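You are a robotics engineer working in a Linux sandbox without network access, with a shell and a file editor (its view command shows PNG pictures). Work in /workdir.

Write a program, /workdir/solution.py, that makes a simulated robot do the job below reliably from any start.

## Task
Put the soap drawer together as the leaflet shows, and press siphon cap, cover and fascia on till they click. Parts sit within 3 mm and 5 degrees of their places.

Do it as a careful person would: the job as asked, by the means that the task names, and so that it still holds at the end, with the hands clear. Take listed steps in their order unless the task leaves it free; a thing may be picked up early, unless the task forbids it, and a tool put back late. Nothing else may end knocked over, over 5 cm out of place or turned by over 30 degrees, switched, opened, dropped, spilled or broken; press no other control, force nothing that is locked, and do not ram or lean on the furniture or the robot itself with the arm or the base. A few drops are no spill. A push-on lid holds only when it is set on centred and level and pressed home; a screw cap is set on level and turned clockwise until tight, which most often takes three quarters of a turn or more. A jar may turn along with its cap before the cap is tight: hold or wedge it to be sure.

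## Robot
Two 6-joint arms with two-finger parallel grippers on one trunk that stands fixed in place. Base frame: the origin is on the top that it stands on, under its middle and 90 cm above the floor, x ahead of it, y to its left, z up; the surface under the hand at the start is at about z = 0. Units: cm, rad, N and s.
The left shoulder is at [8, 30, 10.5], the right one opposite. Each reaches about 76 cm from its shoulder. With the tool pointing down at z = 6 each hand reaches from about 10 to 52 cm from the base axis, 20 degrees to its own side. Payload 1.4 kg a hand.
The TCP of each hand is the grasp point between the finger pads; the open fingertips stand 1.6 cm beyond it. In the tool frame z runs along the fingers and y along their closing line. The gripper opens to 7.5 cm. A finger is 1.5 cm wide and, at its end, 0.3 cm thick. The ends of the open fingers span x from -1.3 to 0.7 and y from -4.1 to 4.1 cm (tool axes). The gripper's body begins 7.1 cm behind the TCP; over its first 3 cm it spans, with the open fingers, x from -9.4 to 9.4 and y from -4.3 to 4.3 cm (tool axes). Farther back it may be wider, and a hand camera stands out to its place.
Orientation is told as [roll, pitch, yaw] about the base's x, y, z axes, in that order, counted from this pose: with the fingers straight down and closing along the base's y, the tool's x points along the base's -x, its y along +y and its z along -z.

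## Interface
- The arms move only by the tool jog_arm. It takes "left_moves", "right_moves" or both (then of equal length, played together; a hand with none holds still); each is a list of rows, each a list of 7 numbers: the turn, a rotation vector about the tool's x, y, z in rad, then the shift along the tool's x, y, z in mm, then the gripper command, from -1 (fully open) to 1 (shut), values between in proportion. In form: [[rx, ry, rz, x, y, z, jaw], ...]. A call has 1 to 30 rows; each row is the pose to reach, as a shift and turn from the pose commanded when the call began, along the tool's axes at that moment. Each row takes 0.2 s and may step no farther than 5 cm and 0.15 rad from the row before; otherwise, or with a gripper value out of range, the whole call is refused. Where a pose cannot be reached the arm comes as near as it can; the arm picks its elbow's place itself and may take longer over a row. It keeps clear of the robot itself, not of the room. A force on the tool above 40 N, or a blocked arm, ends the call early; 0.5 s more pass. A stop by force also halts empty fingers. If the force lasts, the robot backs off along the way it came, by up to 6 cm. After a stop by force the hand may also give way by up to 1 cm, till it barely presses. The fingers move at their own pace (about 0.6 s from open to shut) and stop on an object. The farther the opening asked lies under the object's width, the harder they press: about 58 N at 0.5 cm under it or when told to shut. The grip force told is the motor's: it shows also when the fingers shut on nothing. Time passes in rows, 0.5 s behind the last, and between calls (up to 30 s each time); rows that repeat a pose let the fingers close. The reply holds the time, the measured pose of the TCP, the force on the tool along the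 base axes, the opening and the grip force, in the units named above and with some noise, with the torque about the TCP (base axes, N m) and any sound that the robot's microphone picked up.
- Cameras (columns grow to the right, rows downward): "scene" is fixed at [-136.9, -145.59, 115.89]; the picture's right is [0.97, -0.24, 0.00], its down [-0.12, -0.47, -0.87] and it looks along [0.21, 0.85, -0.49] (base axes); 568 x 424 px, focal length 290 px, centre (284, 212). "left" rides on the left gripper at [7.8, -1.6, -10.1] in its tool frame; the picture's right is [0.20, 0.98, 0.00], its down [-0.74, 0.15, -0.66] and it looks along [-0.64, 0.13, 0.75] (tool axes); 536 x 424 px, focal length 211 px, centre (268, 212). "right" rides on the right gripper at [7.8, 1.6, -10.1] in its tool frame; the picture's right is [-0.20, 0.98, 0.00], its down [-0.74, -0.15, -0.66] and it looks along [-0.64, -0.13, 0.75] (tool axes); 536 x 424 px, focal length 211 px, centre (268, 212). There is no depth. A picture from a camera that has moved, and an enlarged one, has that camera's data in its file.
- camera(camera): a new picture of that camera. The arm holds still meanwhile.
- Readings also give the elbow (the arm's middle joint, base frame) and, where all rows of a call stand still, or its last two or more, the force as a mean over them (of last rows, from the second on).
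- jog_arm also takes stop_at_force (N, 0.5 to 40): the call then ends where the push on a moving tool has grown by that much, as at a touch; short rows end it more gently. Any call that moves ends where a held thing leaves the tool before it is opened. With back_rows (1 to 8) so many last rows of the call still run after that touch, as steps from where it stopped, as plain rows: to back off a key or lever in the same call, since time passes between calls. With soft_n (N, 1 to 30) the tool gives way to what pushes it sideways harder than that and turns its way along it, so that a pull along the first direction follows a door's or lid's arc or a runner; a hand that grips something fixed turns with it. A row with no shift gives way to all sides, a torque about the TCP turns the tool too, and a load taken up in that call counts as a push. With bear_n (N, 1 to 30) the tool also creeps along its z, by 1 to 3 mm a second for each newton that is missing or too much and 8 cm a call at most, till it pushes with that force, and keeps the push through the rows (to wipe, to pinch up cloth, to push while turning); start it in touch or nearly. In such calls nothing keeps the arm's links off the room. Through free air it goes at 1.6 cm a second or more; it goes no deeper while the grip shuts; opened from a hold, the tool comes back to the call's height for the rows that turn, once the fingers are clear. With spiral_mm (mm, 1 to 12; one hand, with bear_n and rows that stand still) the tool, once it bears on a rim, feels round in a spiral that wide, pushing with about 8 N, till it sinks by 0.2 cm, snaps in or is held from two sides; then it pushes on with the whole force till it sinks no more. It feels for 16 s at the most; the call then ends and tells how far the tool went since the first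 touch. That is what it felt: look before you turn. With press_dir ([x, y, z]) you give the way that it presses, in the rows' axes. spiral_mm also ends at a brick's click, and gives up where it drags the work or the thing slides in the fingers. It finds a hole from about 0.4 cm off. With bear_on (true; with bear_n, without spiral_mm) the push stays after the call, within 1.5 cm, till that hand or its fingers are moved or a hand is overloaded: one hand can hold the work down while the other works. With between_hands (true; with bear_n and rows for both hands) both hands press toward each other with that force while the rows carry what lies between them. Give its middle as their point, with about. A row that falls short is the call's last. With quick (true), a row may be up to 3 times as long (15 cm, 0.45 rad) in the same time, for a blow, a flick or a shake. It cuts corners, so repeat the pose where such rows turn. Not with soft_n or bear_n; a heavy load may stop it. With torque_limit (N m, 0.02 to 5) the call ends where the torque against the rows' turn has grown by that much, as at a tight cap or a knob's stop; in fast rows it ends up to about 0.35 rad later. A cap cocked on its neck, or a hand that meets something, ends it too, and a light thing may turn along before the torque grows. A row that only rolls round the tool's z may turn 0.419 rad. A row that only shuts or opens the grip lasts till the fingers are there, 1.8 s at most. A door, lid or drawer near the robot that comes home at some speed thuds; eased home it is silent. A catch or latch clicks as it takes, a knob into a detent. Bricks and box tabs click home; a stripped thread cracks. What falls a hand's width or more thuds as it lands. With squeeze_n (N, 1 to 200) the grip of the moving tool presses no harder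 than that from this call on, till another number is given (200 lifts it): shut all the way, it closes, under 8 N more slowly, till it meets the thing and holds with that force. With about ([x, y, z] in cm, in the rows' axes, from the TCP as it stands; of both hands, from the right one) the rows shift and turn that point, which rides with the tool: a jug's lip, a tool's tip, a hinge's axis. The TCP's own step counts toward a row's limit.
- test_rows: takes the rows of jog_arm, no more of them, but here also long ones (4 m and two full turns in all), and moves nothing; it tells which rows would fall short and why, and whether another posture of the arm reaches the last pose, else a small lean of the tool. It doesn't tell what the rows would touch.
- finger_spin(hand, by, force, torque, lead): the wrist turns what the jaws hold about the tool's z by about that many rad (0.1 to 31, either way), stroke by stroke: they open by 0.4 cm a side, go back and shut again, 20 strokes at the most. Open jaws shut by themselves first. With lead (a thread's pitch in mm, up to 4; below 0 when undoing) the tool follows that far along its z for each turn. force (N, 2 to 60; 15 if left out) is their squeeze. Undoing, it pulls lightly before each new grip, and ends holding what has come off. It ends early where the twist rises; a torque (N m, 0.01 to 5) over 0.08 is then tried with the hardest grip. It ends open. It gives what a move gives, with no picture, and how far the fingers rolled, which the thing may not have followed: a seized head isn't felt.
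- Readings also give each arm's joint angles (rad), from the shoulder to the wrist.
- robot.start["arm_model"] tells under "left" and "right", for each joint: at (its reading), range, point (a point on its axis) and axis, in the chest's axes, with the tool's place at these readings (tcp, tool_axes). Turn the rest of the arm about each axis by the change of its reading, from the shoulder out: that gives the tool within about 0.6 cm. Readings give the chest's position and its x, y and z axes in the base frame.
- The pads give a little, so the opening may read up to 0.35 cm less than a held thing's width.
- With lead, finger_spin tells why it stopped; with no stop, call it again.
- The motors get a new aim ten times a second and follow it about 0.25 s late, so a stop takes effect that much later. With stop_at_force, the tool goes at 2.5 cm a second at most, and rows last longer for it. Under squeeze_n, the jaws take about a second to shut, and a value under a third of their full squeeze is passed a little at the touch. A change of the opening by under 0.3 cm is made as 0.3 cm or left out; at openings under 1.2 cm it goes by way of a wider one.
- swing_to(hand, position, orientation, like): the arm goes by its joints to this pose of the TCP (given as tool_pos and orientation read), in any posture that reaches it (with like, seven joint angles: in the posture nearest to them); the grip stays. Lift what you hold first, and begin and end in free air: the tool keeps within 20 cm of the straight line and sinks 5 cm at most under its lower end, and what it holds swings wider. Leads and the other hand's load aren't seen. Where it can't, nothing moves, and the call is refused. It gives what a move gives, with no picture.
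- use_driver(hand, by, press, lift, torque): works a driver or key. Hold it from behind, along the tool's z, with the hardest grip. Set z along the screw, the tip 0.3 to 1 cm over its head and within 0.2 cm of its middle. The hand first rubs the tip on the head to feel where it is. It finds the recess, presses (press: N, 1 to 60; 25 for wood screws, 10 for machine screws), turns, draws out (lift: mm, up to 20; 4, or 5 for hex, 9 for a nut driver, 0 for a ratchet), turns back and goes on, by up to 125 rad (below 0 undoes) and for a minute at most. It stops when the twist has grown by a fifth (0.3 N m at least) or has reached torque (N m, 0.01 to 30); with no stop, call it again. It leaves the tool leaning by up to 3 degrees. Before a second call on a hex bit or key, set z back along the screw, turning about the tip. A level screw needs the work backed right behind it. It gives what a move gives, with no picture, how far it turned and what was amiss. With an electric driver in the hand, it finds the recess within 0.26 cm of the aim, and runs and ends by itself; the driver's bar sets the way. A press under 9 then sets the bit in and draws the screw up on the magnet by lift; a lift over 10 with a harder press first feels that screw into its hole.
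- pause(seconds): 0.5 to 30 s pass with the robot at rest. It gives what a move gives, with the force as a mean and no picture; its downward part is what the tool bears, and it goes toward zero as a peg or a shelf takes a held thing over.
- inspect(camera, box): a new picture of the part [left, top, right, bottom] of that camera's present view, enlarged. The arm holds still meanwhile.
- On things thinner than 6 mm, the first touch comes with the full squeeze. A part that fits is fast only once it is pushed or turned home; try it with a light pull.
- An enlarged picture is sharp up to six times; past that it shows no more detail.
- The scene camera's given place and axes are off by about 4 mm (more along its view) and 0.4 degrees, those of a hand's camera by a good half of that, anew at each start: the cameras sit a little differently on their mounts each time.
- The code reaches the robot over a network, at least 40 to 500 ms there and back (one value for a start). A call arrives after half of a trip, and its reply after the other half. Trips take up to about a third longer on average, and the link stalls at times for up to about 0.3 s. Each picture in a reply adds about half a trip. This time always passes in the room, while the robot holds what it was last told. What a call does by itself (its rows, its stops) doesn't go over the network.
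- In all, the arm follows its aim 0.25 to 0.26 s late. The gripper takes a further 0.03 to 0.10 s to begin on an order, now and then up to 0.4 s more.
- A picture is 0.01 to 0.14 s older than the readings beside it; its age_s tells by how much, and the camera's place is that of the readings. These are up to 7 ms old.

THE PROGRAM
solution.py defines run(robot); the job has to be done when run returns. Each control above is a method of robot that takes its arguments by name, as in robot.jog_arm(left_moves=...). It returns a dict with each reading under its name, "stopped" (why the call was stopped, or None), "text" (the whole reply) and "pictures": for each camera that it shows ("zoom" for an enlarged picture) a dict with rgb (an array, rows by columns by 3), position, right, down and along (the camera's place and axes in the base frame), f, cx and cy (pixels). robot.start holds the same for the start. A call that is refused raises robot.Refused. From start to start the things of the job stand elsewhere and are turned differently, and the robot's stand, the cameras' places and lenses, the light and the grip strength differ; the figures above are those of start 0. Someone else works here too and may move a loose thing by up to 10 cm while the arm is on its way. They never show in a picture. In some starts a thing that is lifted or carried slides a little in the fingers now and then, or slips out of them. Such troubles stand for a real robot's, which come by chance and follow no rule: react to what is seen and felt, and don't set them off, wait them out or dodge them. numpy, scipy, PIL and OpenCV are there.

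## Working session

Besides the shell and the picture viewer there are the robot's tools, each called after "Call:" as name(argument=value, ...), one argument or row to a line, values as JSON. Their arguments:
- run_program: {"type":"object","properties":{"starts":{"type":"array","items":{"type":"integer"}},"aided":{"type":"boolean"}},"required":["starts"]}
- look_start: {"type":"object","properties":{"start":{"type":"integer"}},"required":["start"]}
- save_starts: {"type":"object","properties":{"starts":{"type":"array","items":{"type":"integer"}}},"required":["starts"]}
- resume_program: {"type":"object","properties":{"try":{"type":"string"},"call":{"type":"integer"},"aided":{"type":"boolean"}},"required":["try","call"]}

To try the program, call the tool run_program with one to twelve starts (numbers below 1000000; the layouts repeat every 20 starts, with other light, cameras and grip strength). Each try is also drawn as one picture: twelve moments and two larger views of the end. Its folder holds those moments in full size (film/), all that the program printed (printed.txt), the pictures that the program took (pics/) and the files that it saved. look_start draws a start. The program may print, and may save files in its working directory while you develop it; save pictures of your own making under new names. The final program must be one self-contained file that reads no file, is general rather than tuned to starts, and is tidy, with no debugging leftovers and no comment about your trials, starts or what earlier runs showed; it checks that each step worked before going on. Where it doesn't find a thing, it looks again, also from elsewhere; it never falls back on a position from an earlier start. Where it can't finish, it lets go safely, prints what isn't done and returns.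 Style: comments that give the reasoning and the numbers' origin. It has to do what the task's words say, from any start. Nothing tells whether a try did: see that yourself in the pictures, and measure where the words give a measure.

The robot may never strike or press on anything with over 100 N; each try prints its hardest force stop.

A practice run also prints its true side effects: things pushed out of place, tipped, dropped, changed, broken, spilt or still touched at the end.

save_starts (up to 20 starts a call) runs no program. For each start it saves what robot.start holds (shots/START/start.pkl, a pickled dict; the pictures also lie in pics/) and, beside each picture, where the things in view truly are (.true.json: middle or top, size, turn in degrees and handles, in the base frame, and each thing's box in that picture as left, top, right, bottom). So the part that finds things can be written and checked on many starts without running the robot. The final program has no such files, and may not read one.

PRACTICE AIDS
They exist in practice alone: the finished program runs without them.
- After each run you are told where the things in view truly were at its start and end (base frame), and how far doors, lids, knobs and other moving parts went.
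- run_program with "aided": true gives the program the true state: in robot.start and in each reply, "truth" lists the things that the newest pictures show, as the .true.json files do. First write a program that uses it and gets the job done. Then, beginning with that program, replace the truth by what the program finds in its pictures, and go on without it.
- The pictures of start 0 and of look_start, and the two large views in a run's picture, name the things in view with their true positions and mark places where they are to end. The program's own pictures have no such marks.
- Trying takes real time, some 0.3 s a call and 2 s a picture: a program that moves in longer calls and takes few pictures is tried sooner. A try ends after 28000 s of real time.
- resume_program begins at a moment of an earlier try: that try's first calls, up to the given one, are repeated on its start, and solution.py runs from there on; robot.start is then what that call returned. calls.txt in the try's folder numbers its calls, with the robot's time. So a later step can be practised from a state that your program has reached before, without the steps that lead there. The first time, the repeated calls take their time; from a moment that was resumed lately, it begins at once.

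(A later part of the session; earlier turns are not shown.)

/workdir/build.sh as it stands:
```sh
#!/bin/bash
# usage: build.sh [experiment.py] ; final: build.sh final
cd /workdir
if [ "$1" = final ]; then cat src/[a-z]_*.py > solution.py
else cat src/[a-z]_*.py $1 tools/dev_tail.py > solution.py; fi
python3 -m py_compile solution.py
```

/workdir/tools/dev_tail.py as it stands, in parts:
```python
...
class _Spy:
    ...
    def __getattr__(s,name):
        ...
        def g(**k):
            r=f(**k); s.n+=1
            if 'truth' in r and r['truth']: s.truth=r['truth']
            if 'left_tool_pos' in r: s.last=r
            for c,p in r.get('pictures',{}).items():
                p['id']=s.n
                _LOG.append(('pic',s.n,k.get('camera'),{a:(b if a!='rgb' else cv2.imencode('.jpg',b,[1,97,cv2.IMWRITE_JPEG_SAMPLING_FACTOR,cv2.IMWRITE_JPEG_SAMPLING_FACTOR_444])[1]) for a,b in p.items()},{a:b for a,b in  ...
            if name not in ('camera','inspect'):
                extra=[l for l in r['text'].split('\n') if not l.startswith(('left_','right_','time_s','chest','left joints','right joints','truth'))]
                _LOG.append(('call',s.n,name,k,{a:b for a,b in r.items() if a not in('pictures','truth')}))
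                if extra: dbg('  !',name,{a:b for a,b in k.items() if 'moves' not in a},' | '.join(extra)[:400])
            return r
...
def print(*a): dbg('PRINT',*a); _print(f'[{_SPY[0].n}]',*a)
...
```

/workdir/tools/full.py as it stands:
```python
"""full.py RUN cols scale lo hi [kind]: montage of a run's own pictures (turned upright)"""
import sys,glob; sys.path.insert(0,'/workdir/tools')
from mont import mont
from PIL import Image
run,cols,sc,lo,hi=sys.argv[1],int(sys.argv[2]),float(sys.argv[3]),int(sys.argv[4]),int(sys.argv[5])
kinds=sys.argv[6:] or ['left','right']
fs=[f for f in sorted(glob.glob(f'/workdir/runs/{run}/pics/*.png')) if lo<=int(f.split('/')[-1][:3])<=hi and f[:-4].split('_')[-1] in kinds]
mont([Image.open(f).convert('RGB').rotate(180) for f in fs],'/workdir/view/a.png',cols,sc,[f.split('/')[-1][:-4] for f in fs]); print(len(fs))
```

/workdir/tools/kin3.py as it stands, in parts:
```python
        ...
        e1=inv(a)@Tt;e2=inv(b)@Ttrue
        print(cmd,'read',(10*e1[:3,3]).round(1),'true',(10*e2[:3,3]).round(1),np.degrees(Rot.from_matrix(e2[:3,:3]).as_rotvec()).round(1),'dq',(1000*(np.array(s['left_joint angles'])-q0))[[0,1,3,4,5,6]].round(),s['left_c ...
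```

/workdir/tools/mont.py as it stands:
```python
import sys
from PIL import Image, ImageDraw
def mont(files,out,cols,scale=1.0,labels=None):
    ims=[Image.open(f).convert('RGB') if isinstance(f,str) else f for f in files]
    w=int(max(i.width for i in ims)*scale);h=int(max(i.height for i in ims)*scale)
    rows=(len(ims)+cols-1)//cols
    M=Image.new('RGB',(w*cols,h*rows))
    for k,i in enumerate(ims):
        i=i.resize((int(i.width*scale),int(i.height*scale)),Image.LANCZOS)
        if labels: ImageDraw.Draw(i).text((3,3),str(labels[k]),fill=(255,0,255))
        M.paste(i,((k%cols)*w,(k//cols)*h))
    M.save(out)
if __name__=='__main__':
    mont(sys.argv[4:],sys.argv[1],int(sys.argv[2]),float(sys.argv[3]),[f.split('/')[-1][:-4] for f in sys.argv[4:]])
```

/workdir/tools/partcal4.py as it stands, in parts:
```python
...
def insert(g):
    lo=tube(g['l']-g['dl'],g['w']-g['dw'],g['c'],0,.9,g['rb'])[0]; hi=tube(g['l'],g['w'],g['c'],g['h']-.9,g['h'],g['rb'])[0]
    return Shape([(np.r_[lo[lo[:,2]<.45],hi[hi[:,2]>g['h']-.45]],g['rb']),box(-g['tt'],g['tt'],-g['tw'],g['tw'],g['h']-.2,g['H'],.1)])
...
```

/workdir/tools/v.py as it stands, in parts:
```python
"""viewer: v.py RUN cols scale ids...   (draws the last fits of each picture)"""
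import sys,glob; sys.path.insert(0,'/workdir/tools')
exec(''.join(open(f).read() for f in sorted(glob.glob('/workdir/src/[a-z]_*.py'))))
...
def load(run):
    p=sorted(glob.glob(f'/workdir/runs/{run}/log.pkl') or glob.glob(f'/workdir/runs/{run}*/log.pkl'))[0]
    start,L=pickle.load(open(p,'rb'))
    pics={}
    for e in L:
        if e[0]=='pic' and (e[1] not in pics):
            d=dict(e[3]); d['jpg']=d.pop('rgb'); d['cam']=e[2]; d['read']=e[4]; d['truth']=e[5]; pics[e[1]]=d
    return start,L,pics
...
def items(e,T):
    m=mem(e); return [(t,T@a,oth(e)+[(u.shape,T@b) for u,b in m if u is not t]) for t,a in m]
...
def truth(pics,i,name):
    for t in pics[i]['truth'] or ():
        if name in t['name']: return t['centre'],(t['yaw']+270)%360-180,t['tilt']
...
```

```bash
cd /workdir && cat > tools/audit.py <<'E'
import sys,os; sys.path.insert(0,'/workdir/tools')
from v import *
for run in sorted(r for r in os.listdir('/workdir/runs') if r.startswith(sys.argv[1])):
    start,L,pics=load(run); last=None; jumps=[]; cap=None; F=0; snaps=0
    for e in L:
        if e[0]=='call':
            F=max(F,*[np.linalg.norm(e[4][s+'_contact_force']) for s in('left','right')]); snaps+='snap' in str(e[4].get('heard'))
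    for i,d in pics.items():
        t=truth(pics,i,'tub'); c=truth(pics,i,'siphon')
        if t:
            if last is not None and np.linalg.norm(np.subtract(t[0],last[0]))>0.5:
                r=d['read']; jumps.append((i,np.subtract(t[0],last[0]).round(1)[:2].tolist(),'hands z',r['left_tool_pos'][2],r['right_tool_pos'][2]))
            last=t
            if c: cap=(np.subtract(c[0],t[0])[:2].round(1).tolist(),c[0][2],c[2])
    print(run,'cap',cap,'snaps',snaps,'Fmax',round(F),'tub jumps',jumps)
E
python3 tools/audit.py 025
```

```text
025_start61 cap ([0.5, -0.7], 4.6, 0) snaps 3 Fmax 8 tub jumps []
025_start62 cap ([0.5, -0.7], 4.6, 0) snaps 3 Fmax 8 tub jumps []
025_start63 cap ([0.5, -0.7], 4.6, 0) snaps 3 Fmax 6 tub jumps []
025_start64 cap ([0.4, -0.8], 4.6, 0) snaps 3 Fmax 10 tub jumps [(9, [-1.1, -6.8], 'hands z', 14.14, 15.36)]
025_start65 cap ([0.5, -0.8], 4.6, 0) snaps 3 Fmax 9 tub jumps []
025_start66 cap ([0.5, -0.7], 4.6, 0) snaps 3 Fmax 8 tub jumps []
025_start67 cap ([0.5, -0.7], 4.6, 0) snaps 3 Fmax 8 tub jumps []
025_start68 cap ([0.5, -0.7], 4.6, 0) snaps 3 Fmax 6 tub jumps []
025_start69 cap ([0.6, -0.7], 4.6, 0) snaps 3 Fmax 7 tub jumps []
025_start70 cap ([0.5, -0.7], 4.6, 0) snaps 3 Fmax 6 tub jumps []
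```

```bash
cd /workdir && ./build.sh final && cp solution.py /tmp/final_026.py && rm -rf /tmp/src_026 && cp -r src /tmp/src_026 && wc -l solution.py && grep -nciE "truth|dbg|open\(|pickle" solution.py; grep -niE "#.*\b(trial|start [0-9]|batch|earlier run)" solution.py; tail -20 solution.py
```

```text
1252 solution.py
0

def run(robot):
    job = Job(robot)
    try:
        for hand in job.hands:  # straight back first: the hands start close beside other things
            hand.move(pointing((min(hand.tool()[0, 3], 26), hand.tool()[1, 3], 15)))
        for hand in job.hands:
            job.calibrate(hand)
        job.survey(PARTS)
        for part in PARTS:
            job.assemble(part)
    except Trouble as trouble:
        print(f"Stopped: {trouble}.")
    for last in (job.free_hands, job.make_way):
        try:
            last()
        except Trouble as trouble:
            print(f"Mishap: {trouble}.")
    left = [part.name for part in PARTS if not job.done(part)]
    print("Not done: " + ", ".join(left) + "." if left else "The drawer is together; cap, cover and fascia have clicked.")
```

Call:
run_program(
  starts=[81,82,83,84,85,86,87,88,89,90],
)

```text
start 81: the program ran to its end; ended at 370 s after 340 calls; force stops 0; side effects: none; picture: runs/026_start81/film.png
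truly, at the start (base frame, cm): soap drawer tub middle [31.4, 16.7, 4.1], turned -92.0 degrees; liquid gate middle [28.5, 36.9, 4.3], turned -92.0 degrees; bleach insert middle [32.3, -14.4, 4.2], turned -92.0 degrees; siphon cap middle [38.4, 33.4, 2.9], turned -92.0 degrees; softener cover middle [30.0, -21.8, 2.2], turned -92.0 degrees; drawer fascia middle [35.0, 48.1, 4.6], turned -92.0 degrees; green project board middle [31.6, 16.7, 1.1], turned -92.0 degrees; steamer switch middle [55.0, -30.7, 5.6], turned to -0.0 degrees (shut 0.0, open 50.0); garment steamer middle [52.2, -40.4, 11.8], turned -90.0 degrees; steamer lid middle [55.0, -36.7, 15.5], turned to -0.0 degrees (shut 0.0, open 95.0); iron heat dial middle [62.5, 33.5, 7.9], turned to 0.0 degrees (shut 0.0, open 270.0); leaflet middle [59.0, -7.8, 13.7], turned -90.0 degrees; iron middle [62.5, 35.0, 7.6], turned -90.0 degrees; lint roller middle [27.0, -40.0, 2.6], turned -85.0 degrees; steam button middle [55.0, -45.2, 15.2], slid to -0.0 (shut 0.0, open 0.3); garment steamer cord middle [68.1, -43.5, 3.8]
truly, at the end (base frame, cm): soap drawer tub middle [31.5, 16.7, 4.1], turned -92.0 degrees; liquid gate middle [36.9, 20.8, 5.6], turned -92.0 degrees; bleach insert middle [26.4, 11.9, 5.5], turned -92.0 degrees; softener cover middle [28.7, 16.1, 8.0], turned -92.0 degrees; drawer fascia middle [21.5, 17.2, 5.9], turned -92.0 degrees; lint roller middle [27.0, -40.0, 2.6], turned -85.0 degrees; clothes brush middle [31.0, 66.0, 1.8], turned -176.0 degrees; garment steamer middle [52.2, -40.4, 11.8], turned -90.0 degrees; steamer lid middle [55.0, -36.7, 15.5], turned to -0.0 degrees (shut 0.0, open 95.0); steamer switch middle [55.0, -30.7, 5.6], turned to -0.0 degrees (shut 0.0, open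 50.0); green project board middle [31.7, 16.7, 1.1], turned -92.0 degrees; kitchen scale middle [33.0, -66.0, 0.9], turned -90.0 degrees; iron middle [62.5, 35.0, 7.6], turned -90.0 degrees; leaflet middle [59.0, -7.8, 13.7], turned -90.0 degrees
truly, parts that move: steamer switch turns from 0 (shut) to 50 (open) degrees: -0 at the start, -0 to -0 on the way, -0 at the end; steamer lid turns from 0 (shut) to 95 (open) degrees: -0 at the start, -0 to -0 on the way, -0 at the end; iron heat dial turns from 0 (shut) to 270 (open) degrees: 0 at the start, 0 to 0 on the way, 0 at the end; steam button slides from 0 (shut) to 3 (open) mm: -0 at the start, -0 to -0 on the way, -0 at the end; stain remover trigger turns from 0 (shut) to 20 (open) degrees: -0 at the start, -0 to -0 on the way, -0 at the end; starch trigger turns from 0 (shut) to 20 (open) degrees: -0 at the start, -0 to -0 on the way, -0 at the end
The drawer is together; cap, cover and fascia have clicked.

start 82: the program ran to its end; ended at 454 s after 354 calls; force stops 0; side effects: none; picture: runs/026_start82/film.png
truly, at the start (base frame, cm): soap drawer tub middle [34.3, 16.0, 4.1], turned -90.0 degrees; liquid gate middle [30.5, 36.0, 4.3], turned -90.0 degrees; bleach insert middle [36.5, -15.0, 4.2], turned -90.0 degrees; siphon cap middle [40.5, 33.0, 2.9], turned -90.0 degrees; softener cover middle [34.5, -22.5, 2.2], turned -90.0 degrees; drawer fascia middle [36.5, 47.5, 4.6], turned -90.0 degrees; green project board middle [34.5, 16.0, 1.1], turned -90.0 degrees; steamer switch middle [55.0, -30.7, 5.6], turned to -0.0 degrees (shut 0.0, open 50.0); garment steamer middle [52.2, -40.4, 11.8], turned -90.0 degrees; steamer lid middle [55.0, -36.7, 15.5], turned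 to -0.0 degrees (shut 0.0, open 95.0); iron heat dial middle [62.5, 33.5, 7.9], turned to 0.0 degrees (shut 0.0, open 270.0); leaflet middle [59.0, -7.8, 13.7], turned -90.0 degrees; iron middle [62.5, 35.0, 7.6], turned -90.0 degrees; lint roller middle [27.0, -40.0, 2.6], turned -85.0 degrees; steam button middle [55.0, -45.2, 15.2], slid to -0.0 (shut 0.0, open 0.3); garment steamer cord middle [68.1, -43.5, 3.8]
truly, at the end (base frame, cm): soap drawer tub middle [34.4, 16.0, 4.1], turned -90.0 degrees; liquid gate middle [39.5, 20.3, 5.6], turned -90.0 degrees; bleach insert middle [29.4, 10.9, 5.5], turned -90.0 degrees; softener cover middle [31.6, 15.3, 8.0], turned -90.0 degrees; drawer fascia middle [24.3, 16.0, 5.9], turned -89.0 degrees; lint roller middle [27.0, -40.0, 2.6], turned -85.0 degrees; clothes brush middle [31.0, 66.0, 1.8], turned -176.0 degrees; garment steamer middle [52.2, -40.4, 11.8], turned -90.0 degrees; steamer lid middle [55.0, -36.7, 15.5], turned to -0.0 degrees (shut 0.0, open 95.0); green project board middle [34.5, 16.0, 1.1], turned -90.0 degrees; steamer switch middle [55.0, -30.7, 5.6], turned to -0.0 degrees (shut 0.0, open 50.0); starch spray bottle middle [48.9, 66.0, 11.6], turned -170.0 degrees; leaflet middle [59.0, -7.8, 13.7], turned -90.0 degrees; kitchen scale middle [33.0, -66.0, 0.9], turned -90.0 degrees; iron middle [62.5, 35.0, 7.6], turned -90.0 degrees
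truly, parts that move: steamer switch turns from 0 (shut) to 50 (open) degrees: -0 at the start, -0 to -0 on the way, -0 at the end; steamer lid turns from 0 (shut) to 95 (open) degrees: -0 at the start, -0 to -0 on the way, -0 at the end; iron heat dial turns from 0 (shut) to 270 (open) degrees: 0 at the start, 0 to 0 on the way, 0 at the end; steam button slides from 0 (shut) to 3 (open) mm: -0 at the start, -0 to -0 on the way, -0 at the end; stain remover trigger turns from 0 (shut) to 20 (open) degrees: -0 at the start, -0 to -0 on the way, -0 at the end; starch trigger turns from 0 (shut) to 20 (open) degrees: -0 at the start, -0 to -0 on the way, -0 at the end
The drawer is together; cap, cover and fascia have clicked.

start 83: the program ran to its end; ended at 474 s after 418 calls; force stops 0; side effects: none; picture: runs/026_start83/film.png
truly, at the start (base frame, cm): soap drawer tub middle [28.5, 16.9, 4.1], turned -90.0 degrees; liquid gate middle [24.6, 36.9, 4.3], turned -90.0 degrees; bleach insert middle [30.8, -14.1, 4.2], turned -90.0 degrees; siphon cap middle [34.7, 34.0, 2.9], turned -90.0 degrees; softener cover middle [28.8, -21.6, 2.2], turned -90.0 degrees; drawer fascia middle [30.6, 48.4, 4.6], turned -90.0 degrees; steamer switch middle [50.0, -30.7, 5.6], turned to -0.0 degrees (shut 0.0, open 50.0); steamer lid middle [50.0, -36.7, 15.5], turned to -0.0 degrees (shut 0.0, open 95.0); garment steamer middle [47.2, -40.4, 11.8], turned -90.0 degrees; leaflet middle [54.0, -7.8, 13.7], turned -90.0 degrees; clothes brush middle [26.0, 66.0, 1.8], turned -176.0 degrees; starch trigger middle [40.4, 65.4, 18.1], turned to -0.0 degrees (shut 0.0, open 20.0); starch spray bottle middle [43.9, 66.0, 11.6], turned -170.0 degrees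; lint roller middle [22.0, -40.0, 2.6], turned -85.0 degrees; green project board middle [28.7, 16.9, 1.1], turned -90.0 degrees; garment steamer cord middle [63.1, -43.5, 3.8]
truly, at the end (base frame, cm): soap drawer tub middle [28.6, 16.9, 4.1], turned -90.0 degrees; liquid gate middle [33.7, 21.3, 5.6], turned -90.0 degrees; bleach insert middle [23.6, 11.9, 5.5], turned -89.0 degrees; softener cover middle [25.8, 16.2, 8.0], turned -90.0 degrees; drawer fascia middle [18.5, 16.9, 5.9], turned -89.0 degrees; lint roller middle [22.0, -40.0, 2.6], turned -85.0 degrees; garment steamer middle [47.2, -40.4, 11.8], turned -90.0 degrees; steamer lid middle [50.0, -36.7, 15.5], turned to -0.0 degrees (shut 0.0, open 95.0); steamer switch middle [50.0, -30.7, 5.6], turned to -0.0 degrees (shut 0.0, open 50.0); clothes brush middle [26.0, 66.0, 1.8], turned -176.0 degrees; starch spray bottle middle [43.9, 66.0, 11.6], turned -170.0 degrees; green project board middle [28.7, 16.9, 1.1], turned -90.0 degrees; iron middle [57.5, 35.0, 7.6], turned -90.0 degrees; leaflet middle [54.0, -7.8, 13.7], turned -90.0 degrees; kitchen scale middle [28.0, -66.0, 0.9], turned -90.0 degrees; garment steamer cord middle [63.1, -43.5, 3.8]
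truly, parts that move: steamer switch turns from 0 (shut) to 50 (open) degrees: -0 at the start, -0 to -0 on the way, -0 at the end; steamer lid turns from 0 (shut) to 95 (open) degrees: -0 at the start, -0 to -0 on the way, -0 at the end; starch trigger turns from 0 (shut) to 20 (open) degrees: -0 at the start, -0 to -0 on the way, -0 at the end; iron heat dial turns from 0 (shut) to 270 (open) degrees: 0 at the start, 0 to 0 on the way, 0 at the end; steam button slides from 0 (shut) to 3 (open) mm: -0 at the start, -0 to -0 on the way, -0 at the end; stain remover trigger turns from 0 (shut) to 20 (open) degrees: -0 at the start, -0 to -0 on the way, -0 at the end
Mishap: the drawer fascia is not where it was.
Mishap: the drawer fascia is not where it was.
The drawer is together; cap, cover and fascia have clicked.

start 84: the program ran to its end; ended at 398 s after 364 calls; force stops 0; side effects: none; picture: runs/026_start84/film.png
truly, at the start (base frame, cm): soap drawer tub middle [34.3, 16.0, 4.1], turned -90.0 degrees; liquid gate middle [30.5, 36.0, 4.3], turned -90.0 degrees; bleach insert middle [36.5, -15.0, 4.2], turned -90.0 degrees; siphon cap middle [40.5, 33.0, 2.9], turned -90.0 degrees; softener cover middle [34.5, -22.5, 2.2], turned -90.0 degrees; drawer fascia middle [36.5, 47.5, 4.6], turned -90.0 degrees; green project board middle [34.5, 16.0, 1.1], turned -90.0 degrees; steamer switch middle [55.0, -30.7, 5.6], turned to -0.0 degrees (shut 0.0, open 50.0); garment steamer middle [52.2, -40.4, 11.8], turned -90.0 degrees; steamer lid middle [55.0, -36.7, 15.5], turned to -0.0 degrees (shut 0.0, open 95.0); iron heat dial middle [62.5, 33.5, 7.9], turned to 0.0 degrees (shut 0.0, open 270.0); leaflet middle [59.0, -7.8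, 13.7], turned -90.0 degrees; iron middle [62.5, 35.0, 7.6], turned -90.0 degrees; lint roller middle [27.0, -40.0, 2.6], turned -85.0 degrees; steam button middle [55.0, -45.2, 15.2], slid to -0.0 (shut 0.0, open 0.3); garment steamer cord middle [68.1, -43.5, 3.8]
truly, at the end (base frame, cm): soap drawer tub middle [34.4, 16.0, 4.1], turned -90.0 degrees; liquid gate middle [39.5, 20.4, 5.6], turned -90.0 degrees; bleach insert middle [29.4, 10.9, 5.5], turned -90.0 degrees; softener cover middle [31.6, 15.3, 8.0], turned -90.0 degrees; drawer fascia middle [24.3, 16.0, 5.9], turned -90.0 degrees; lint roller middle [27.0, -40.0, 2.6], turned -85.0 degrees; garment steamer middle [52.2, -40.4, 11.8], turned -90.0 degrees; steamer lid middle [55.0, -36.7, 15.5], turned to -0.0 degrees (shut 0.0, open 95.0); green project board middle [34.5, 16.0, 1.1], turned -90.0 degrees; steamer switch middle [55.0, -30.7, 5.6], turned to -0.0 degrees (shut 0.0, open 50.0); starch spray bottle middle [48.9, 66.0, 11.6], turned -170.0 degrees; kitchen scale middle [33.0, -66.0, 0.9], turned -90.0 degrees; leaflet middle [59.0, -7.8, 13.7], turned -90.0 degrees
truly, parts that move: steamer switch turns from 0 (shut) to 50 (open) degrees: -0 at the start, -0 to -0 on the way, -0 at the end; steamer lid turns from 0 (shut) to 95 (open) degrees: -0 at the start, -0 to -0 on the way, -0 at the end; iron heat dial turns from 0 (shut) to 270 (open) degrees: 0 at the start, 0 to 0 on the way, 0 at the end; steam button slides from 0 (shut) to 3 (open) mm: -0 at the start, -0 to -0 on the way, -0 at the end; stain remover trigger turns from 0 (shut) to 20 (open) degrees: -0 at the start, -0 to -0 on the way, -0 at the end; starch trigger turns from 0 (shut) to 20 (open) degrees: -0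 at the start, -0 to -0 on the way, -0 at the end
The drawer is together; cap, cover and fascia have clicked.

start 85: the program ran to its end; ended at 411 s after 349 calls; force stops 0; side effects: none; picture: runs/026_start85/film.png
truly, at the start (base frame, cm): soap drawer tub middle [33.4, 17.1, 4.1], turned -90.0 degrees; liquid gate middle [29.7, 37.1, 4.3], turned -90.0 degrees; bleach insert middle [35.4, -14.0, 4.2], turned -90.0 degrees; siphon cap middle [39.7, 34.0, 2.9], turned -90.0 degrees; softener cover middle [33.4, -21.4, 2.2], turned -90.0 degrees; drawer fascia middle [35.7, 48.5, 4.6], turned -90.0 degrees; green project board middle [33.6, 17.1, 1.1], turned -90.0 degrees; steamer switch middle [55.0, -30.7, 5.6], turned to -0.0 degrees (shut 0.0, open 50.0); garment steamer middle [52.2, -40.4, 11.8], turned -90.0 degrees; steamer lid middle [55.0, -36.7, 15.5], turned to -0.0 degrees (shut 0.0, open 95.0); iron heat dial middle [62.5, 33.5, 7.9], turned to 0.0 degrees (shut 0.0, open 270.0); leaflet middle [59.0, -7.8, 13.7], turned -90.0 degrees; iron middle [62.5, 35.0, 7.6], turned -90.0 degrees; lint roller middle [27.0, -40.0, 2.6], turned -85.0 degrees; steam button middle [55.0, -45.2, 15.2], slid to -0.0 (shut 0.0, open 0.3); garment steamer cord middle [68.1, -43.5, 3.8]
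truly, at the end (base frame, cm): soap drawer tub middle [33.4, 17.1, 4.1], turned -90.0 degrees; liquid gate middle [38.6, 21.5, 5.6], turned -90.0 degrees; bleach insert middle [28.4, 12.1, 5.5], turned -90.0 degrees; softener cover middle [30.6, 16.4, 8.0], turned -90.0 degrees; drawer fascia middle [23.4, 17.1, 5.9], turned -90.0 degrees; lint roller middle [27.0, -40.0, 2.6], turned -85.0 degrees; clothes brush middle [31.0, 66.0, 1.8], turned -176.0 degrees; garment steamer middle [52.2, -40.4, 11.8], turned -90.0 degrees; steamer lid middle [55.0, -36.7, 15.5], turned to -0.0 degrees (shut 0.0, open 95.0); steamer switch middle [55.0, -30.7, 5.6], turned to -0.0 degrees (shut 0.0, open 50.0); green project board middle [33.6, 17.1, 1.1], turned -90.0 degrees; starch spray bottle middle [48.9, 66.0, 11.6], turned -170.0 degrees; leaflet middle [59.0, -7.8, 13.7], turned -90.0 degrees; iron middle [62.5, 35.0, 7.6], turned -90.0 degrees; kitchen scale middle [33.0, -66.0, 0.9], turned -90.0 degrees; garment steamer cord middle [68.1, -43.5, 3.8]
truly, parts that move: steamer switch turns from 0 (shut) to 50 (open) degrees: -0 at the start, -0 to -0 on the way, -0 at the end; steamer lid turns from 0 (shut) to 95 (open) degrees: -0 at the start, -0 to -0 on the way, -0 at the end; iron heat dial turns from 0 (shut) to 270 (open) degrees: 0 at the start, 0 to 0 on the way, 0 at the end; steam button slides from 0 (shut) to 3 (open) mm: -0 at the start, -0 to -0 on the way, -0 at the end; starch trigger turns from 0 (shut) to 20 (open) degrees: -0 at the start, -0 to -0 on the way, -0 at the end; stain remover trigger turns from 0 (shut) to 20 (open) degrees: -0 at the start, -0 to -0 on the way, -0 at the end
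The drawer is together; cap, cover and fascia have clicked.

start 86: the program ran to its end; ended at 635 s after 586 calls; force stops 0; side effects: none; picture: runs/026_start86/film.png
truly, at the start (base frame, cm): soap drawer tub middle [33.1, 16.5, 4.1], turned -91.0 degrees; liquid gate middle [29.8, 36.6, 4.3], turned -91.0 degrees; bleach insert middle [34.5, -14.5, 4.2], turned -91.0 degrees; siphon cap middle [39.7, 33.4, 2.9], turned -91.0 degrees; softener cover middle [32.3, -22.0, 2.2], turned -91.0 degrees; drawer fascia middle [36.0, 48.0, 4.6], turned -91.0 degrees; green project board middle [33.3, 16.5, 1.1], turned -91.0 degrees; steamer switch middle [55.0, -30.7, 5.6], turned to -0.0 degrees (shut 0.0, open 50.0); garment steamer middle [52.2, -40.4, 11.8], turned -90.0 degrees; steamer lid middle [55.0, -36.7, 15.5], turned to -0.0 degrees (shut 0.0, open 95.0); iron heat dial middle [62.5, 33.5, 7.9], turned to 0.0 degrees (shut 0.0, open 270.0); leaflet middle [59.0, -7.8, 13.7], turned -90.0 degrees; iron middle [62.5, 35.0, 7.6], turned -90.0 degrees; lint roller middle [27.0, -40.0, 2.6], turned -85.0 degrees; steam button middle [55.0, -45.2, 15.2], slid to -0.0 (shut 0.0, open 0.3); starch trigger middle [45.4, 65.4, 18.1], turned to -0.0 degrees (shut 0.0, open 20.0)
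truly, at the end (base frame, cm): soap drawer tub middle [33.0, 16.6, 4.1], turned -92.0 degrees; liquid gate middle [38.2, 20.8, 5.6], turned -92.0 degrees; bleach insert middle [28.0, 11.7, 5.5], turned -91.0 degrees; softener cover middle [30.2, 16.0, 8.0], turned -91.0 degrees; drawer fascia middle [22.9, 16.9, 5.9], turned -92.0 degrees; lint roller middle [27.0, -40.0, 2.6], turned -85.0 degrees; garment steamer middle [52.2, -40.4, 11.8], turned -90.0 degrees; steamer lid middle [55.0, -36.7, 15.5], turned to -0.0 degrees (shut 0.0, open 95.0); steamer switch middle [55.0, -30.7, 5.6], turned to -0.0 degrees (shut 0.0, open 50.0); green project board middle [33.3, 16.5, 1.1], turned -91.0 degrees; leaflet middle [59.0, -7.8, 13.7], turned -90.0 degrees; iron heat dial middle [62.5, 33.5, 7.9], turned to 0.0 degrees (shut 0.0, open 270.0); iron middle [62.5, 35.0, 7.6], turned -90.0 degrees; kitchen scale middle [33.0, -66.0, 0.9], turned -90.0 degrees
truly, parts that move: steamer switch turns from 0 (shut) to 50 (open) degrees: -0 at the start, -0 to -0 on the way, -0 at the end; steamer lid turns from 0 (shut) to 95 (open) degrees: -0 at the start, -0 to -0 on the way, -0 at the end; iron heat dial turns from 0 (shut) to 270 (open) degrees: 0 at the start, 0 to 0 on the way, 0 at the end; steam button slides from 0 (shut) to 3 (open) mm: -0 at the start, -0 to -0 on the way, -0 at the end; starch trigger turns from 0 (shut) to 20 (open) degrees: -0 at the start, -0 to -0 on the way, -0 at the end; stain remover trigger turns from 0 (shut) to 20 (open) degrees: -0 at the start, -0 to -0 on the way, -0 at the end
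Mishap: the drawer fascia does not go in.
Mishap: the drawer fascia does not go in.
Mishap: the drawer fascia is not where it was.
Mishap: the drawer fascia is not where it was.
The drawer is together; cap, cover and fascia have clicked.

start 87: the program ran to its end; ended at 398 s after 347 calls; force stops 0; side effects: steamer was pushed out of place; picture: runs/026_start87/film.png
truly, at the start (base frame, cm): soap drawer tub middle [34.3, 16.0, 4.1], turned -90.0 degrees; liquid gate middle [30.5, 36.0, 4.3], turned -90.0 degrees; bleach insert middle [36.5, -15.0, 4.2], turned -90.0 degrees; siphon cap middle [40.5, 33.0, 2.9], turned -90.0 degrees; softener cover middle [34.5, -22.5, 2.2], turned -90.0 degrees; drawer fascia middle [36.5, 47.5, 4.6], turned -90.0 degrees; green project board middle [34.5, 16.0, 1.1], turned -90.0 degrees; steamer switch middle [55.0, -30.7, 5.6], turned to -0.0 degrees (shut 0.0, open 50.0); garment steamer middle [52.2, -40.4, 11.8], turned -90.0 degrees; steamer lid middle [55.0, -36.7, 15.5], turned to -0.0 degrees (shut 0.0, open 95.0); iron heat dial middle [62.5, 33.5, 7.9], turned to 0.0 degrees (shut 0.0, open 270.0); leaflet middle [59.0, -7.8, 13.7], turned -90.0 degrees; iron middle [62.5, 35.0, 7.6], turned -90.0 degrees; lint roller middle [27.0, -40.0, 2.6], turned -85.0 degrees; steam button middle [55.0, -45.2, 15.2], slid to -0.0 (shut 0.0, open 0.3); starch spray bottle middle [48.9, 66.0, 11.6], turned -170.0 degrees
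truly, at the end (base frame, cm): soap drawer tub middle [34.4, 16.0, 4.1], turned -90.0 degrees; liquid gate middle [39.5, 20.4, 5.6], turned -90.0 degrees; bleach insert middle [29.4, 10.9, 5.5], turned -90.0 degrees; softener cover middle [31.6, 15.3, 8.0], turned -90.0 degrees; drawer fascia middle [24.3, 16.0, 5.9], turned -90.0 degrees; lint roller middle [27.0, -40.0, 2.6], turned -85.0 degrees; garment steamer middle [48.0, -36.0, 11.8], turned -104.0 degrees; steamer lid middle [51.7, -33.1, 15.5], turned to -0.0 degrees (shut 0.0, open 95.0); green project board middle [34.5, 16.0, 1.1], turned -90.0 degrees; kitchen scale middle [33.0, -66.0, 0.9], turned -90.0 degrees; leaflet middle [58.7, -7.1, 13.7], turned -92.0 degrees
truly, parts that move: steamer switch turns from 0 (shut) to 50 (open) degrees: -0 at the start, -0 to -0 on the way, -0 at the end; steamer lid turns from 0 (shut) to 95 (open) degrees: -0 at the start, -0 to -0 on the way, -0 at the end; iron heat dial turns from 0 (shut) to 270 (open) degrees: 0 at the start, 0 to 0 on the way, 0 at the end; steam button slides from 0 (shut) to 3 (open) mm: -0 at the start, -0 to -0 on the way, -0 at the end; stain remover trigger turns from 0 (shut) to 20 (open) degrees: -0 at the start, -0 to -0 on the way, -0 at the end; starch trigger turns from 0 (shut) to 20 (open) degrees: -0 at the start, -0 to -0 on the way, -0 at the end
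Mishap: the softener cover is not where it was.
The drawer is together; cap, cover and fascia have clicked.

start 88: the program ran to its end; ended at 419 s after 355 calls; force stops 0; side effects: none; picture: runs/026_start88/film.png
truly, at the start (base frame, cm): soap drawer tub middle [33.3, 16.9, 4.1], turned -90.0 degrees; liquid gate middle [29.6, 36.9, 4.3], turned -90.0 degrees; bleach insert middle [35.2, -14.1, 4.2], turned -90.0 degrees; siphon cap middle [39.6, 33.8, 2.9], turned -90.0 degrees; softener cover middle [33.2, -21.6, 2.2], turned -90.0 degrees; drawer fascia middle [35.7, 48.3, 4.6], turned -90.0 degrees; green project board middle [33.5, 16.9, 1.1], turned -90.0 degrees; steamer switch middle [55.0, -30.7, 5.6], turned to -0.0 degrees (shut 0.0, open 50.0); garment steamer middle [52.2, -40.4, 11.8], turned -90.0 degrees; steamer lid middle [55.0, -36.7, 15.5], turned to -0.0 degrees (shut 0.0, open 95.0); iron heat dial middle [62.5, 33.5, 7.9], turned to 0.0 degrees (shut 0.0, open 270.0); leaflet middle [59.0, -7.8, 13.7], turned -90.0 degrees; iron middle [62.5, 35.0, 7.6], turned -90.0 degrees; lint roller middle [27.0, -40.0, 2.6], turned -85.0 degrees; steam button middle [55.0, -45.2, 15.2], slid to -0.0 (shut 0.0, open 0.3); starch spray bottle middle [48.9, 66.0, 11.6], turned -170.0 degrees
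truly, at the end (base frame, cm): soap drawer tub middle [33.3, 16.9, 4.1], turned -90.0 degrees; liquid gate middle [38.5, 21.3, 5.6], turned -90.0 degrees; bleach insert middle [28.3, 11.9, 5.5], turned -91.0 degrees; softener cover middle [30.5, 16.2, 8.0], turned -90.0 degrees; drawer fascia middle [23.3, 17.0, 5.9], turned -90.0 degrees; lint roller middle [27.0, -40.0, 2.6], turned -85.0 degrees; clothes brush middle [31.0, 66.0, 1.8], turned -176.0 degrees; garment steamer middle [52.2, -40.4, 11.8], turned -90.0 degrees; steamer lid middle [55.0, -36.7, 15.5], turned to -0.0 degrees (shut 0.0, open 95.0); steamer switch middle [55.0, -30.7, 5.6], turned to -0.0 degrees (shut 0.0, open 50.0); green project board middle [33.5, 16.9, 1.1], turned -90.0 degrees; leaflet middle [59.0, -7.8, 13.7], turned -90.0 degrees; iron middle [62.5, 35.0, 7.6], turned -90.0 degrees; kitchen scale middle [33.0, -66.0, 0.9], turned -90.0 degrees
truly, parts that move: steamer switch turns from 0 (shut) to 50 (open) degrees: -0 at the start, -0 to -0 on the way, -0 at the end; steamer lid turns from 0 (shut) to 95 (open) degrees: -0 at the start, -0 to -0 on the way, -0 at the end; iron heat dial turns from 0 (shut) to 270 (open) degrees: 0 at the start, 0 to 0 on the way, 0 at the end; steam button slides from 0 (shut) to 3 (open) mm: -0 at the start, -0 to -0 on the way, -0 at the end; starch trigger turns from 0 (shut) to 20 (open) degrees: -0 at the start, -0 to -0 on the way, -0 at the end; stain remover trigger turns from 0 (shut) to 20 (open) degrees: -0 at the start, -0 to -0 on the way, -0 at the end
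The drawer is together; cap, cover and fascia have clicked.

start 89: the program ran to its end; ended at 401 s after 343 calls; force stops 0; side effects: none; picture: runs/026_start89/film.png
truly, at the start (base frame, cm): soap drawer tub middle [32.5, 17.0, 4.1], turned -89.0 degrees; liquid gate middle [28.4, 36.9, 4.3], turned -89.0 degrees; bleach insert middle [35.3, -13.9, 4.2], turned -89.0 degrees; siphon cap middle [38.4, 34.1, 2.9], turned -89.0 degrees; softener cover middle [33.4, -21.5, 2.2], turned -89.0 degrees; drawer fascia middle [34.2, 48.5, 4.6], turned -89.0 degrees; green project board middle [32.7, 17.0, 1.1], turned -89.0 degrees; steamer switch middle [55.0, -30.7, 5.6], turned to -0.0 degrees (shut 0.0, open 50.0); garment steamer middle [52.2, -40.4, 11.8], turned -90.0 degrees; steamer lid middle [55.0, -36.7, 15.5], turned to -0.0 degrees (shut 0.0, open 95.0); iron heat dial middle [62.5, 33.5, 7.9], turned to 0.0 degrees (shut 0.0, open 270.0); leaflet middle [59.0, -7.8, 13.7], turned -90.0 degrees; iron middle [62.5, 35.0, 7.6], turned -90.0 degrees; lint roller middle [27.0, -40.0, 2.6], turned -85.0 degrees; steam button middle [55.0, -45.2, 15.2], slid to -0.0 (shut 0.0, open 0.3); garment steamer cord middle [68.1, -43.5, 3.8]
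truly, at the end (base frame, cm): soap drawer tub middle [32.5, 17.1, 4.1], turned -89.0 degrees; liquid gate middle [37.6, 21.5, 5.6], turned -89.0 degrees; bleach insert middle [27.6, 11.9, 5.5], turned -89.0 degrees; softener cover middle [29.7, 16.3, 8.0], turned -89.0 degrees; drawer fascia middle [22.5, 16.9, 5.9], turned -89.0 degrees; lint roller middle [27.0, -40.0, 2.6], turned -85.0 degrees; clothes brush middle [31.0, 66.0, 1.8], turned -176.0 degrees; garment steamer middle [52.2, -40.4, 11.8], turned -90.0 degrees; steamer lid middle [55.0, -36.7, 15.5], turned to -0.0 degrees (shut 0.0, open 95.0); green project board middle [32.7, 17.0, 1.1], turned -89.0 degrees; steamer switch middle [55.0, -30.7, 5.6], turned to -0.0 degrees (shut 0.0, open 50.0); kitchen scale middle [33.0, -66.0, 0.9], turned -90.0 degrees; iron middle [62.5, 35.0, 7.6], turned -90.0 degrees; leaflet middle [59.0, -7.8, 13.7], turned -90.0 degrees
truly, parts that move: steamer switch turns from 0 (shut) to 50 (open) degrees: -0 at the start, -0 to -0 on the way, -0 at the end; steamer lid turns from 0 (shut) to 95 (open) degrees: -0 at the start, -0 to -0 on the way, -0 at the end; iron heat dial turns from 0 (shut) to 270 (open) degrees: 0 at the start, 0 to 0 on the way, 0 at the end; steam button slides from 0 (shut) to 3 (open) mm: -0 at the start, -0 to -0 on the way, -0 at the end; stain remover trigger turns from 0 (shut) to 20 (open) degrees: -0 at the start, -0 to -0 on the way, -0 at the end; starch trigger turns from 0 (shut) to 20 (open) degrees: -0 at the start, -0 to -0 on the way, -0 at the end
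The drawer is together; cap, cover and fascia have clicked.

start 90: the program ran to its end; ended at 480 s after 358 calls; force stops 0; side effects: none; picture: runs/026_start90/film.png
truly, at the start (base frame, cm): soap drawer tub middle [34.3, 16.0, 4.1], turned -90.0 degrees; liquid gate middle [30.5, 36.0, 4.3], turned -90.0 degrees; bleach insert middle [36.5, -15.0, 4.2], turned -90.0 degrees; siphon cap middle [40.5, 33.0, 2.9], turned -90.0 degrees; softener cover middle [34.5, -22.5, 2.2], turned -90.0 degrees; drawer fascia middle [36.5, 47.5, 4.6], turned -90.0 degrees; green project board middle [34.5, 16.0, 1.1], turned -90.0 degrees; steamer switch middle [55.0, -30.7, 5.6], turned to -0.0 degrees (shut 0.0, open 50.0); garment steamer middle [52.2, -40.4, 11.8], turned -90.0 degrees; steamer lid middle [55.0, -36.7, 15.5], turned to -0.0 degrees (shut 0.0, open 95.0); iron heat dial middle [62.5, 33.5, 7.9], turned to 0.0 degrees (shut 0.0, open 270.0); leaflet middle [59.0, -7.8, 13.7], turned -90.0 degrees; iron middle [62.5, 35.0, 7.6], turned -90.0 degrees; lint roller middle [27.0, -40.0, 2.6], turned -85.0 degrees; steam button middle [55.0, -45.2, 15.2], slid to -0.0 (shut 0.0, open 0.3); garment steamer cord middle [68.1, -43.5, 3.8]
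truly, at the end (base frame, cm): soap drawer tub middle [34.4, 16.0, 4.1], turned -90.0 degrees; liquid gate middle [39.5, 20.4, 5.6], turned -90.0 degrees; bleach insert middle [29.6, 10.9, 5.5], turned -90.0 degrees; softener cover middle [31.6, 15.3, 8.0], turned -90.0 degrees; drawer fascia middle [24.3, 16.0, 5.9], turned -90.0 degrees; lint roller middle [27.0, -40.0, 2.6], turned -85.0 degrees; clothes brush middle [31.0, 66.0, 1.8], turned -176.0 degrees; garment steamer middle [52.2, -40.4, 11.8], turned -90.0 degrees; steamer lid middle [55.0, -36.7, 15.5], turned to -0.0 degrees (shut 0.0, open 95.0); steamer switch middle [55.0, -30.7, 5.6], turned to -0.0 degrees (shut 0.0, open 50.0); green project board middle [34.5, 16.0, 1.1], turned -90.0 degrees; starch spray bottle middle [48.9, 66.0, 11.6], turned -170.0 degrees; leaflet middle [59.0, -7.8, 13.7], turned -90.0 degrees; kitchen scale middle [33.0, -66.0, 0.9], turned -90.0 degrees; iron middle [62.5, 35.0, 7.6], turned -90.0 degrees
truly, parts that move: steamer switch turns from 0 (shut) to 50 (open) degrees: -0 at the start, -0 to -0 on the way, -0 at the end; steamer lid turns from 0 (shut) to 95 (open) degrees: -0 at the start, -0 to -0 on the way, -0 at the end; iron heat dial turns from 0 (shut) to 270 (open) degrees: 0 at the start, 0 to 0 on the way, 0 at the end; steam button slides from 0 (shut) to 3 (open) mm: -0 at the start, -0 to -0 on the way, -0 at the end; stain remover trigger turns from 0 (shut) to 20 (open) degrees: -0 at the start, -0 to -0 on the way, -0 at the end; starch trigger turns from 0 (shut) to 20 (open) degrees: -0 at the start, -0 to -0 on the way, -0 at the end
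The drawer is together; cap, cover and fascia have clicked.
```

```bash
cd /workdir && python3 - <<'E'
import glob,json
for f in sorted(glob.glob('runs/026_start87/pics/*.json')):
    n=int(f.split('/')[-1][:3])
    if 40<n<175:
        d=json.load(open(f))
        if d['position'][1]<-3: print(f.split('/')[-1][:-5],d['position'],[round(v,2) for v in d['along']],d['f'])
E
python3 tools/full.py 026_start87 6 0.5 108 150 right zoom
```

```text
045_right [13.72, -17.14, 26.81] [0.64, 0.03, -0.77] 211.1
046_zoom [13.71, -17.14, 26.81] [0.64, 0.03, -0.77] 1077.4
047_zoom [13.71, -17.14, 26.81] [0.64, 0.03, -0.77] 1177.4
125_zoom [38.9, -14.3, 21.62] [-0.1, -0.64, -0.76] 657.7
127_zoom [38.84, -14.21, 16.59] [-0.1, -0.64, -0.76] 528.6
128_right [38.84, -14.21, 16.59] [-0.1, -0.64, -0.76] 211.1
129_zoom [38.84, -14.21, 16.58] [-0.1, -0.64, -0.76] 538.7
133_zoom [44.98, -15.04, 21.31] [-0.11, -0.64, -0.76] 657.7
135_zoom [44.98, -15.69, 16.67] [-0.11, -0.64, -0.76] 526.2
137_zoom [45.03, -15.65, 14.72] [-0.11, -0.64, -0.76] 471.0
139_zoom [44.95, -15.56, 13.97] [-0.11, -0.64, -0.76] 449.7
143_zoom [45.02, -15.61, 15.62] [-0.12, -0.64, -0.76] 466.1
12
```

View /workdir/view/a.png

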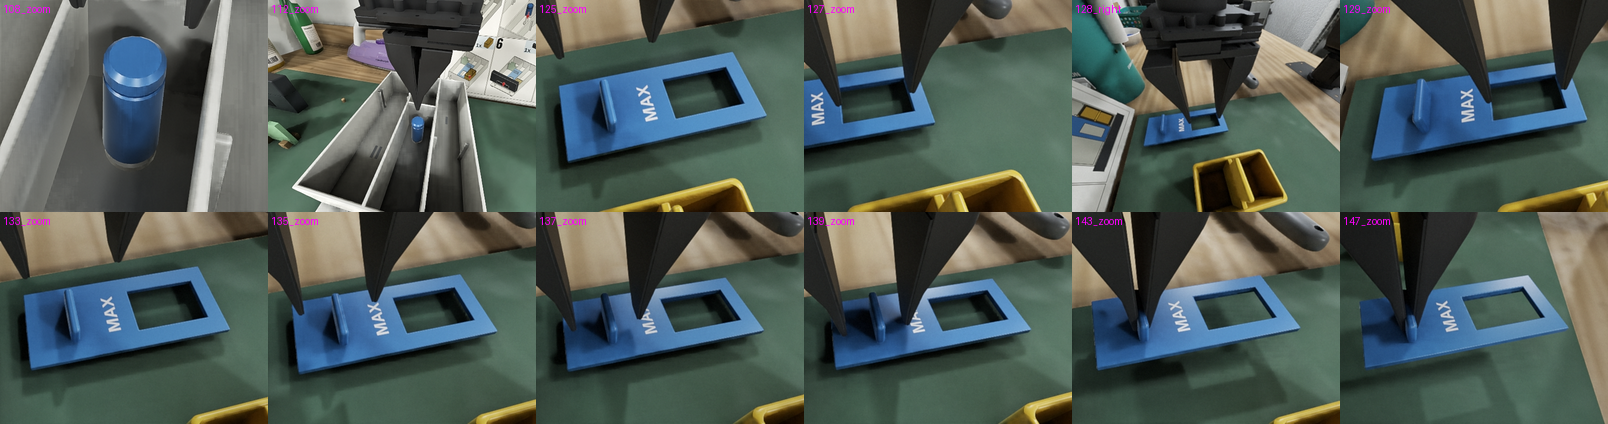

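```bash
cd /workdir && ls runs/026_start87/film; ls runs/026_start87/pics | grep "right.png" | tr '\n' ' '; python3 - <<'E'
import sys,glob; sys.path.insert(0,'tools')
from mont import mont
from PIL import Image
fs=sorted(glob.glob('runs/026_start87/film/*.png'))
print(Image.open(fs[0]).size)
ims=[Image.open(f).convert('RGB') for f in fs]
w,h=ims[0].size
ims=[i.crop((int(.66*w),int(.33*h),int(.98*w),int(.8*h))).resize((400,440),Image.LANCZOS) for i in ims]
mont(ims,'view/a.png',4,1.0,[f.split('/')[-1] for f in fs])
E
sed -n '95,125p' runs/026_start87/calls.txt | tr '\n' ';'
```

```text
00_0s.png
01_25s.png
02_42s.png
03_67s.png
04_93s.png
05_116s.png
06_139s.png
07_181s.png
08_231s.png
09_286s.png
10_339s.png
11_398s.png
000_right.png 023_right.png 045_right.png 128_right.png (640, 400)
95 105.2 s inspect;96 106.5 s jog_arm;97 106.6 s camera;98 107.9 s jog_arm;99 109.7 s jog_arm;100 112.2 s jog_arm;101 114.2 s jog_arm;102 115.7 s jog_arm;103 120.4 s jog_arm;104 124.8 s jog_arm;105 124.9 s inspect;106 127.0 s jog_arm;107 127.1 s inspect;108 127.4 s camera;109 127.8 s inspect;110 129.1 s jog_arm;111 131.6 s jog_arm;112 131.7 s inspect;113 133.6 s jog_arm;114 133.7 s inspect;115 135.3 s jog_arm;116 135.4 s inspect;117 136.5 s jog_arm;118 136.6 s inspect;119 137.9 s jog_arm;120 139.5 s jog_arm;121 139.6 s inspect;122 146.7 s jog_arm;123 148.3 s jog_arm;124 148.6 s inspect;125 150.3 s jog_arm;
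```

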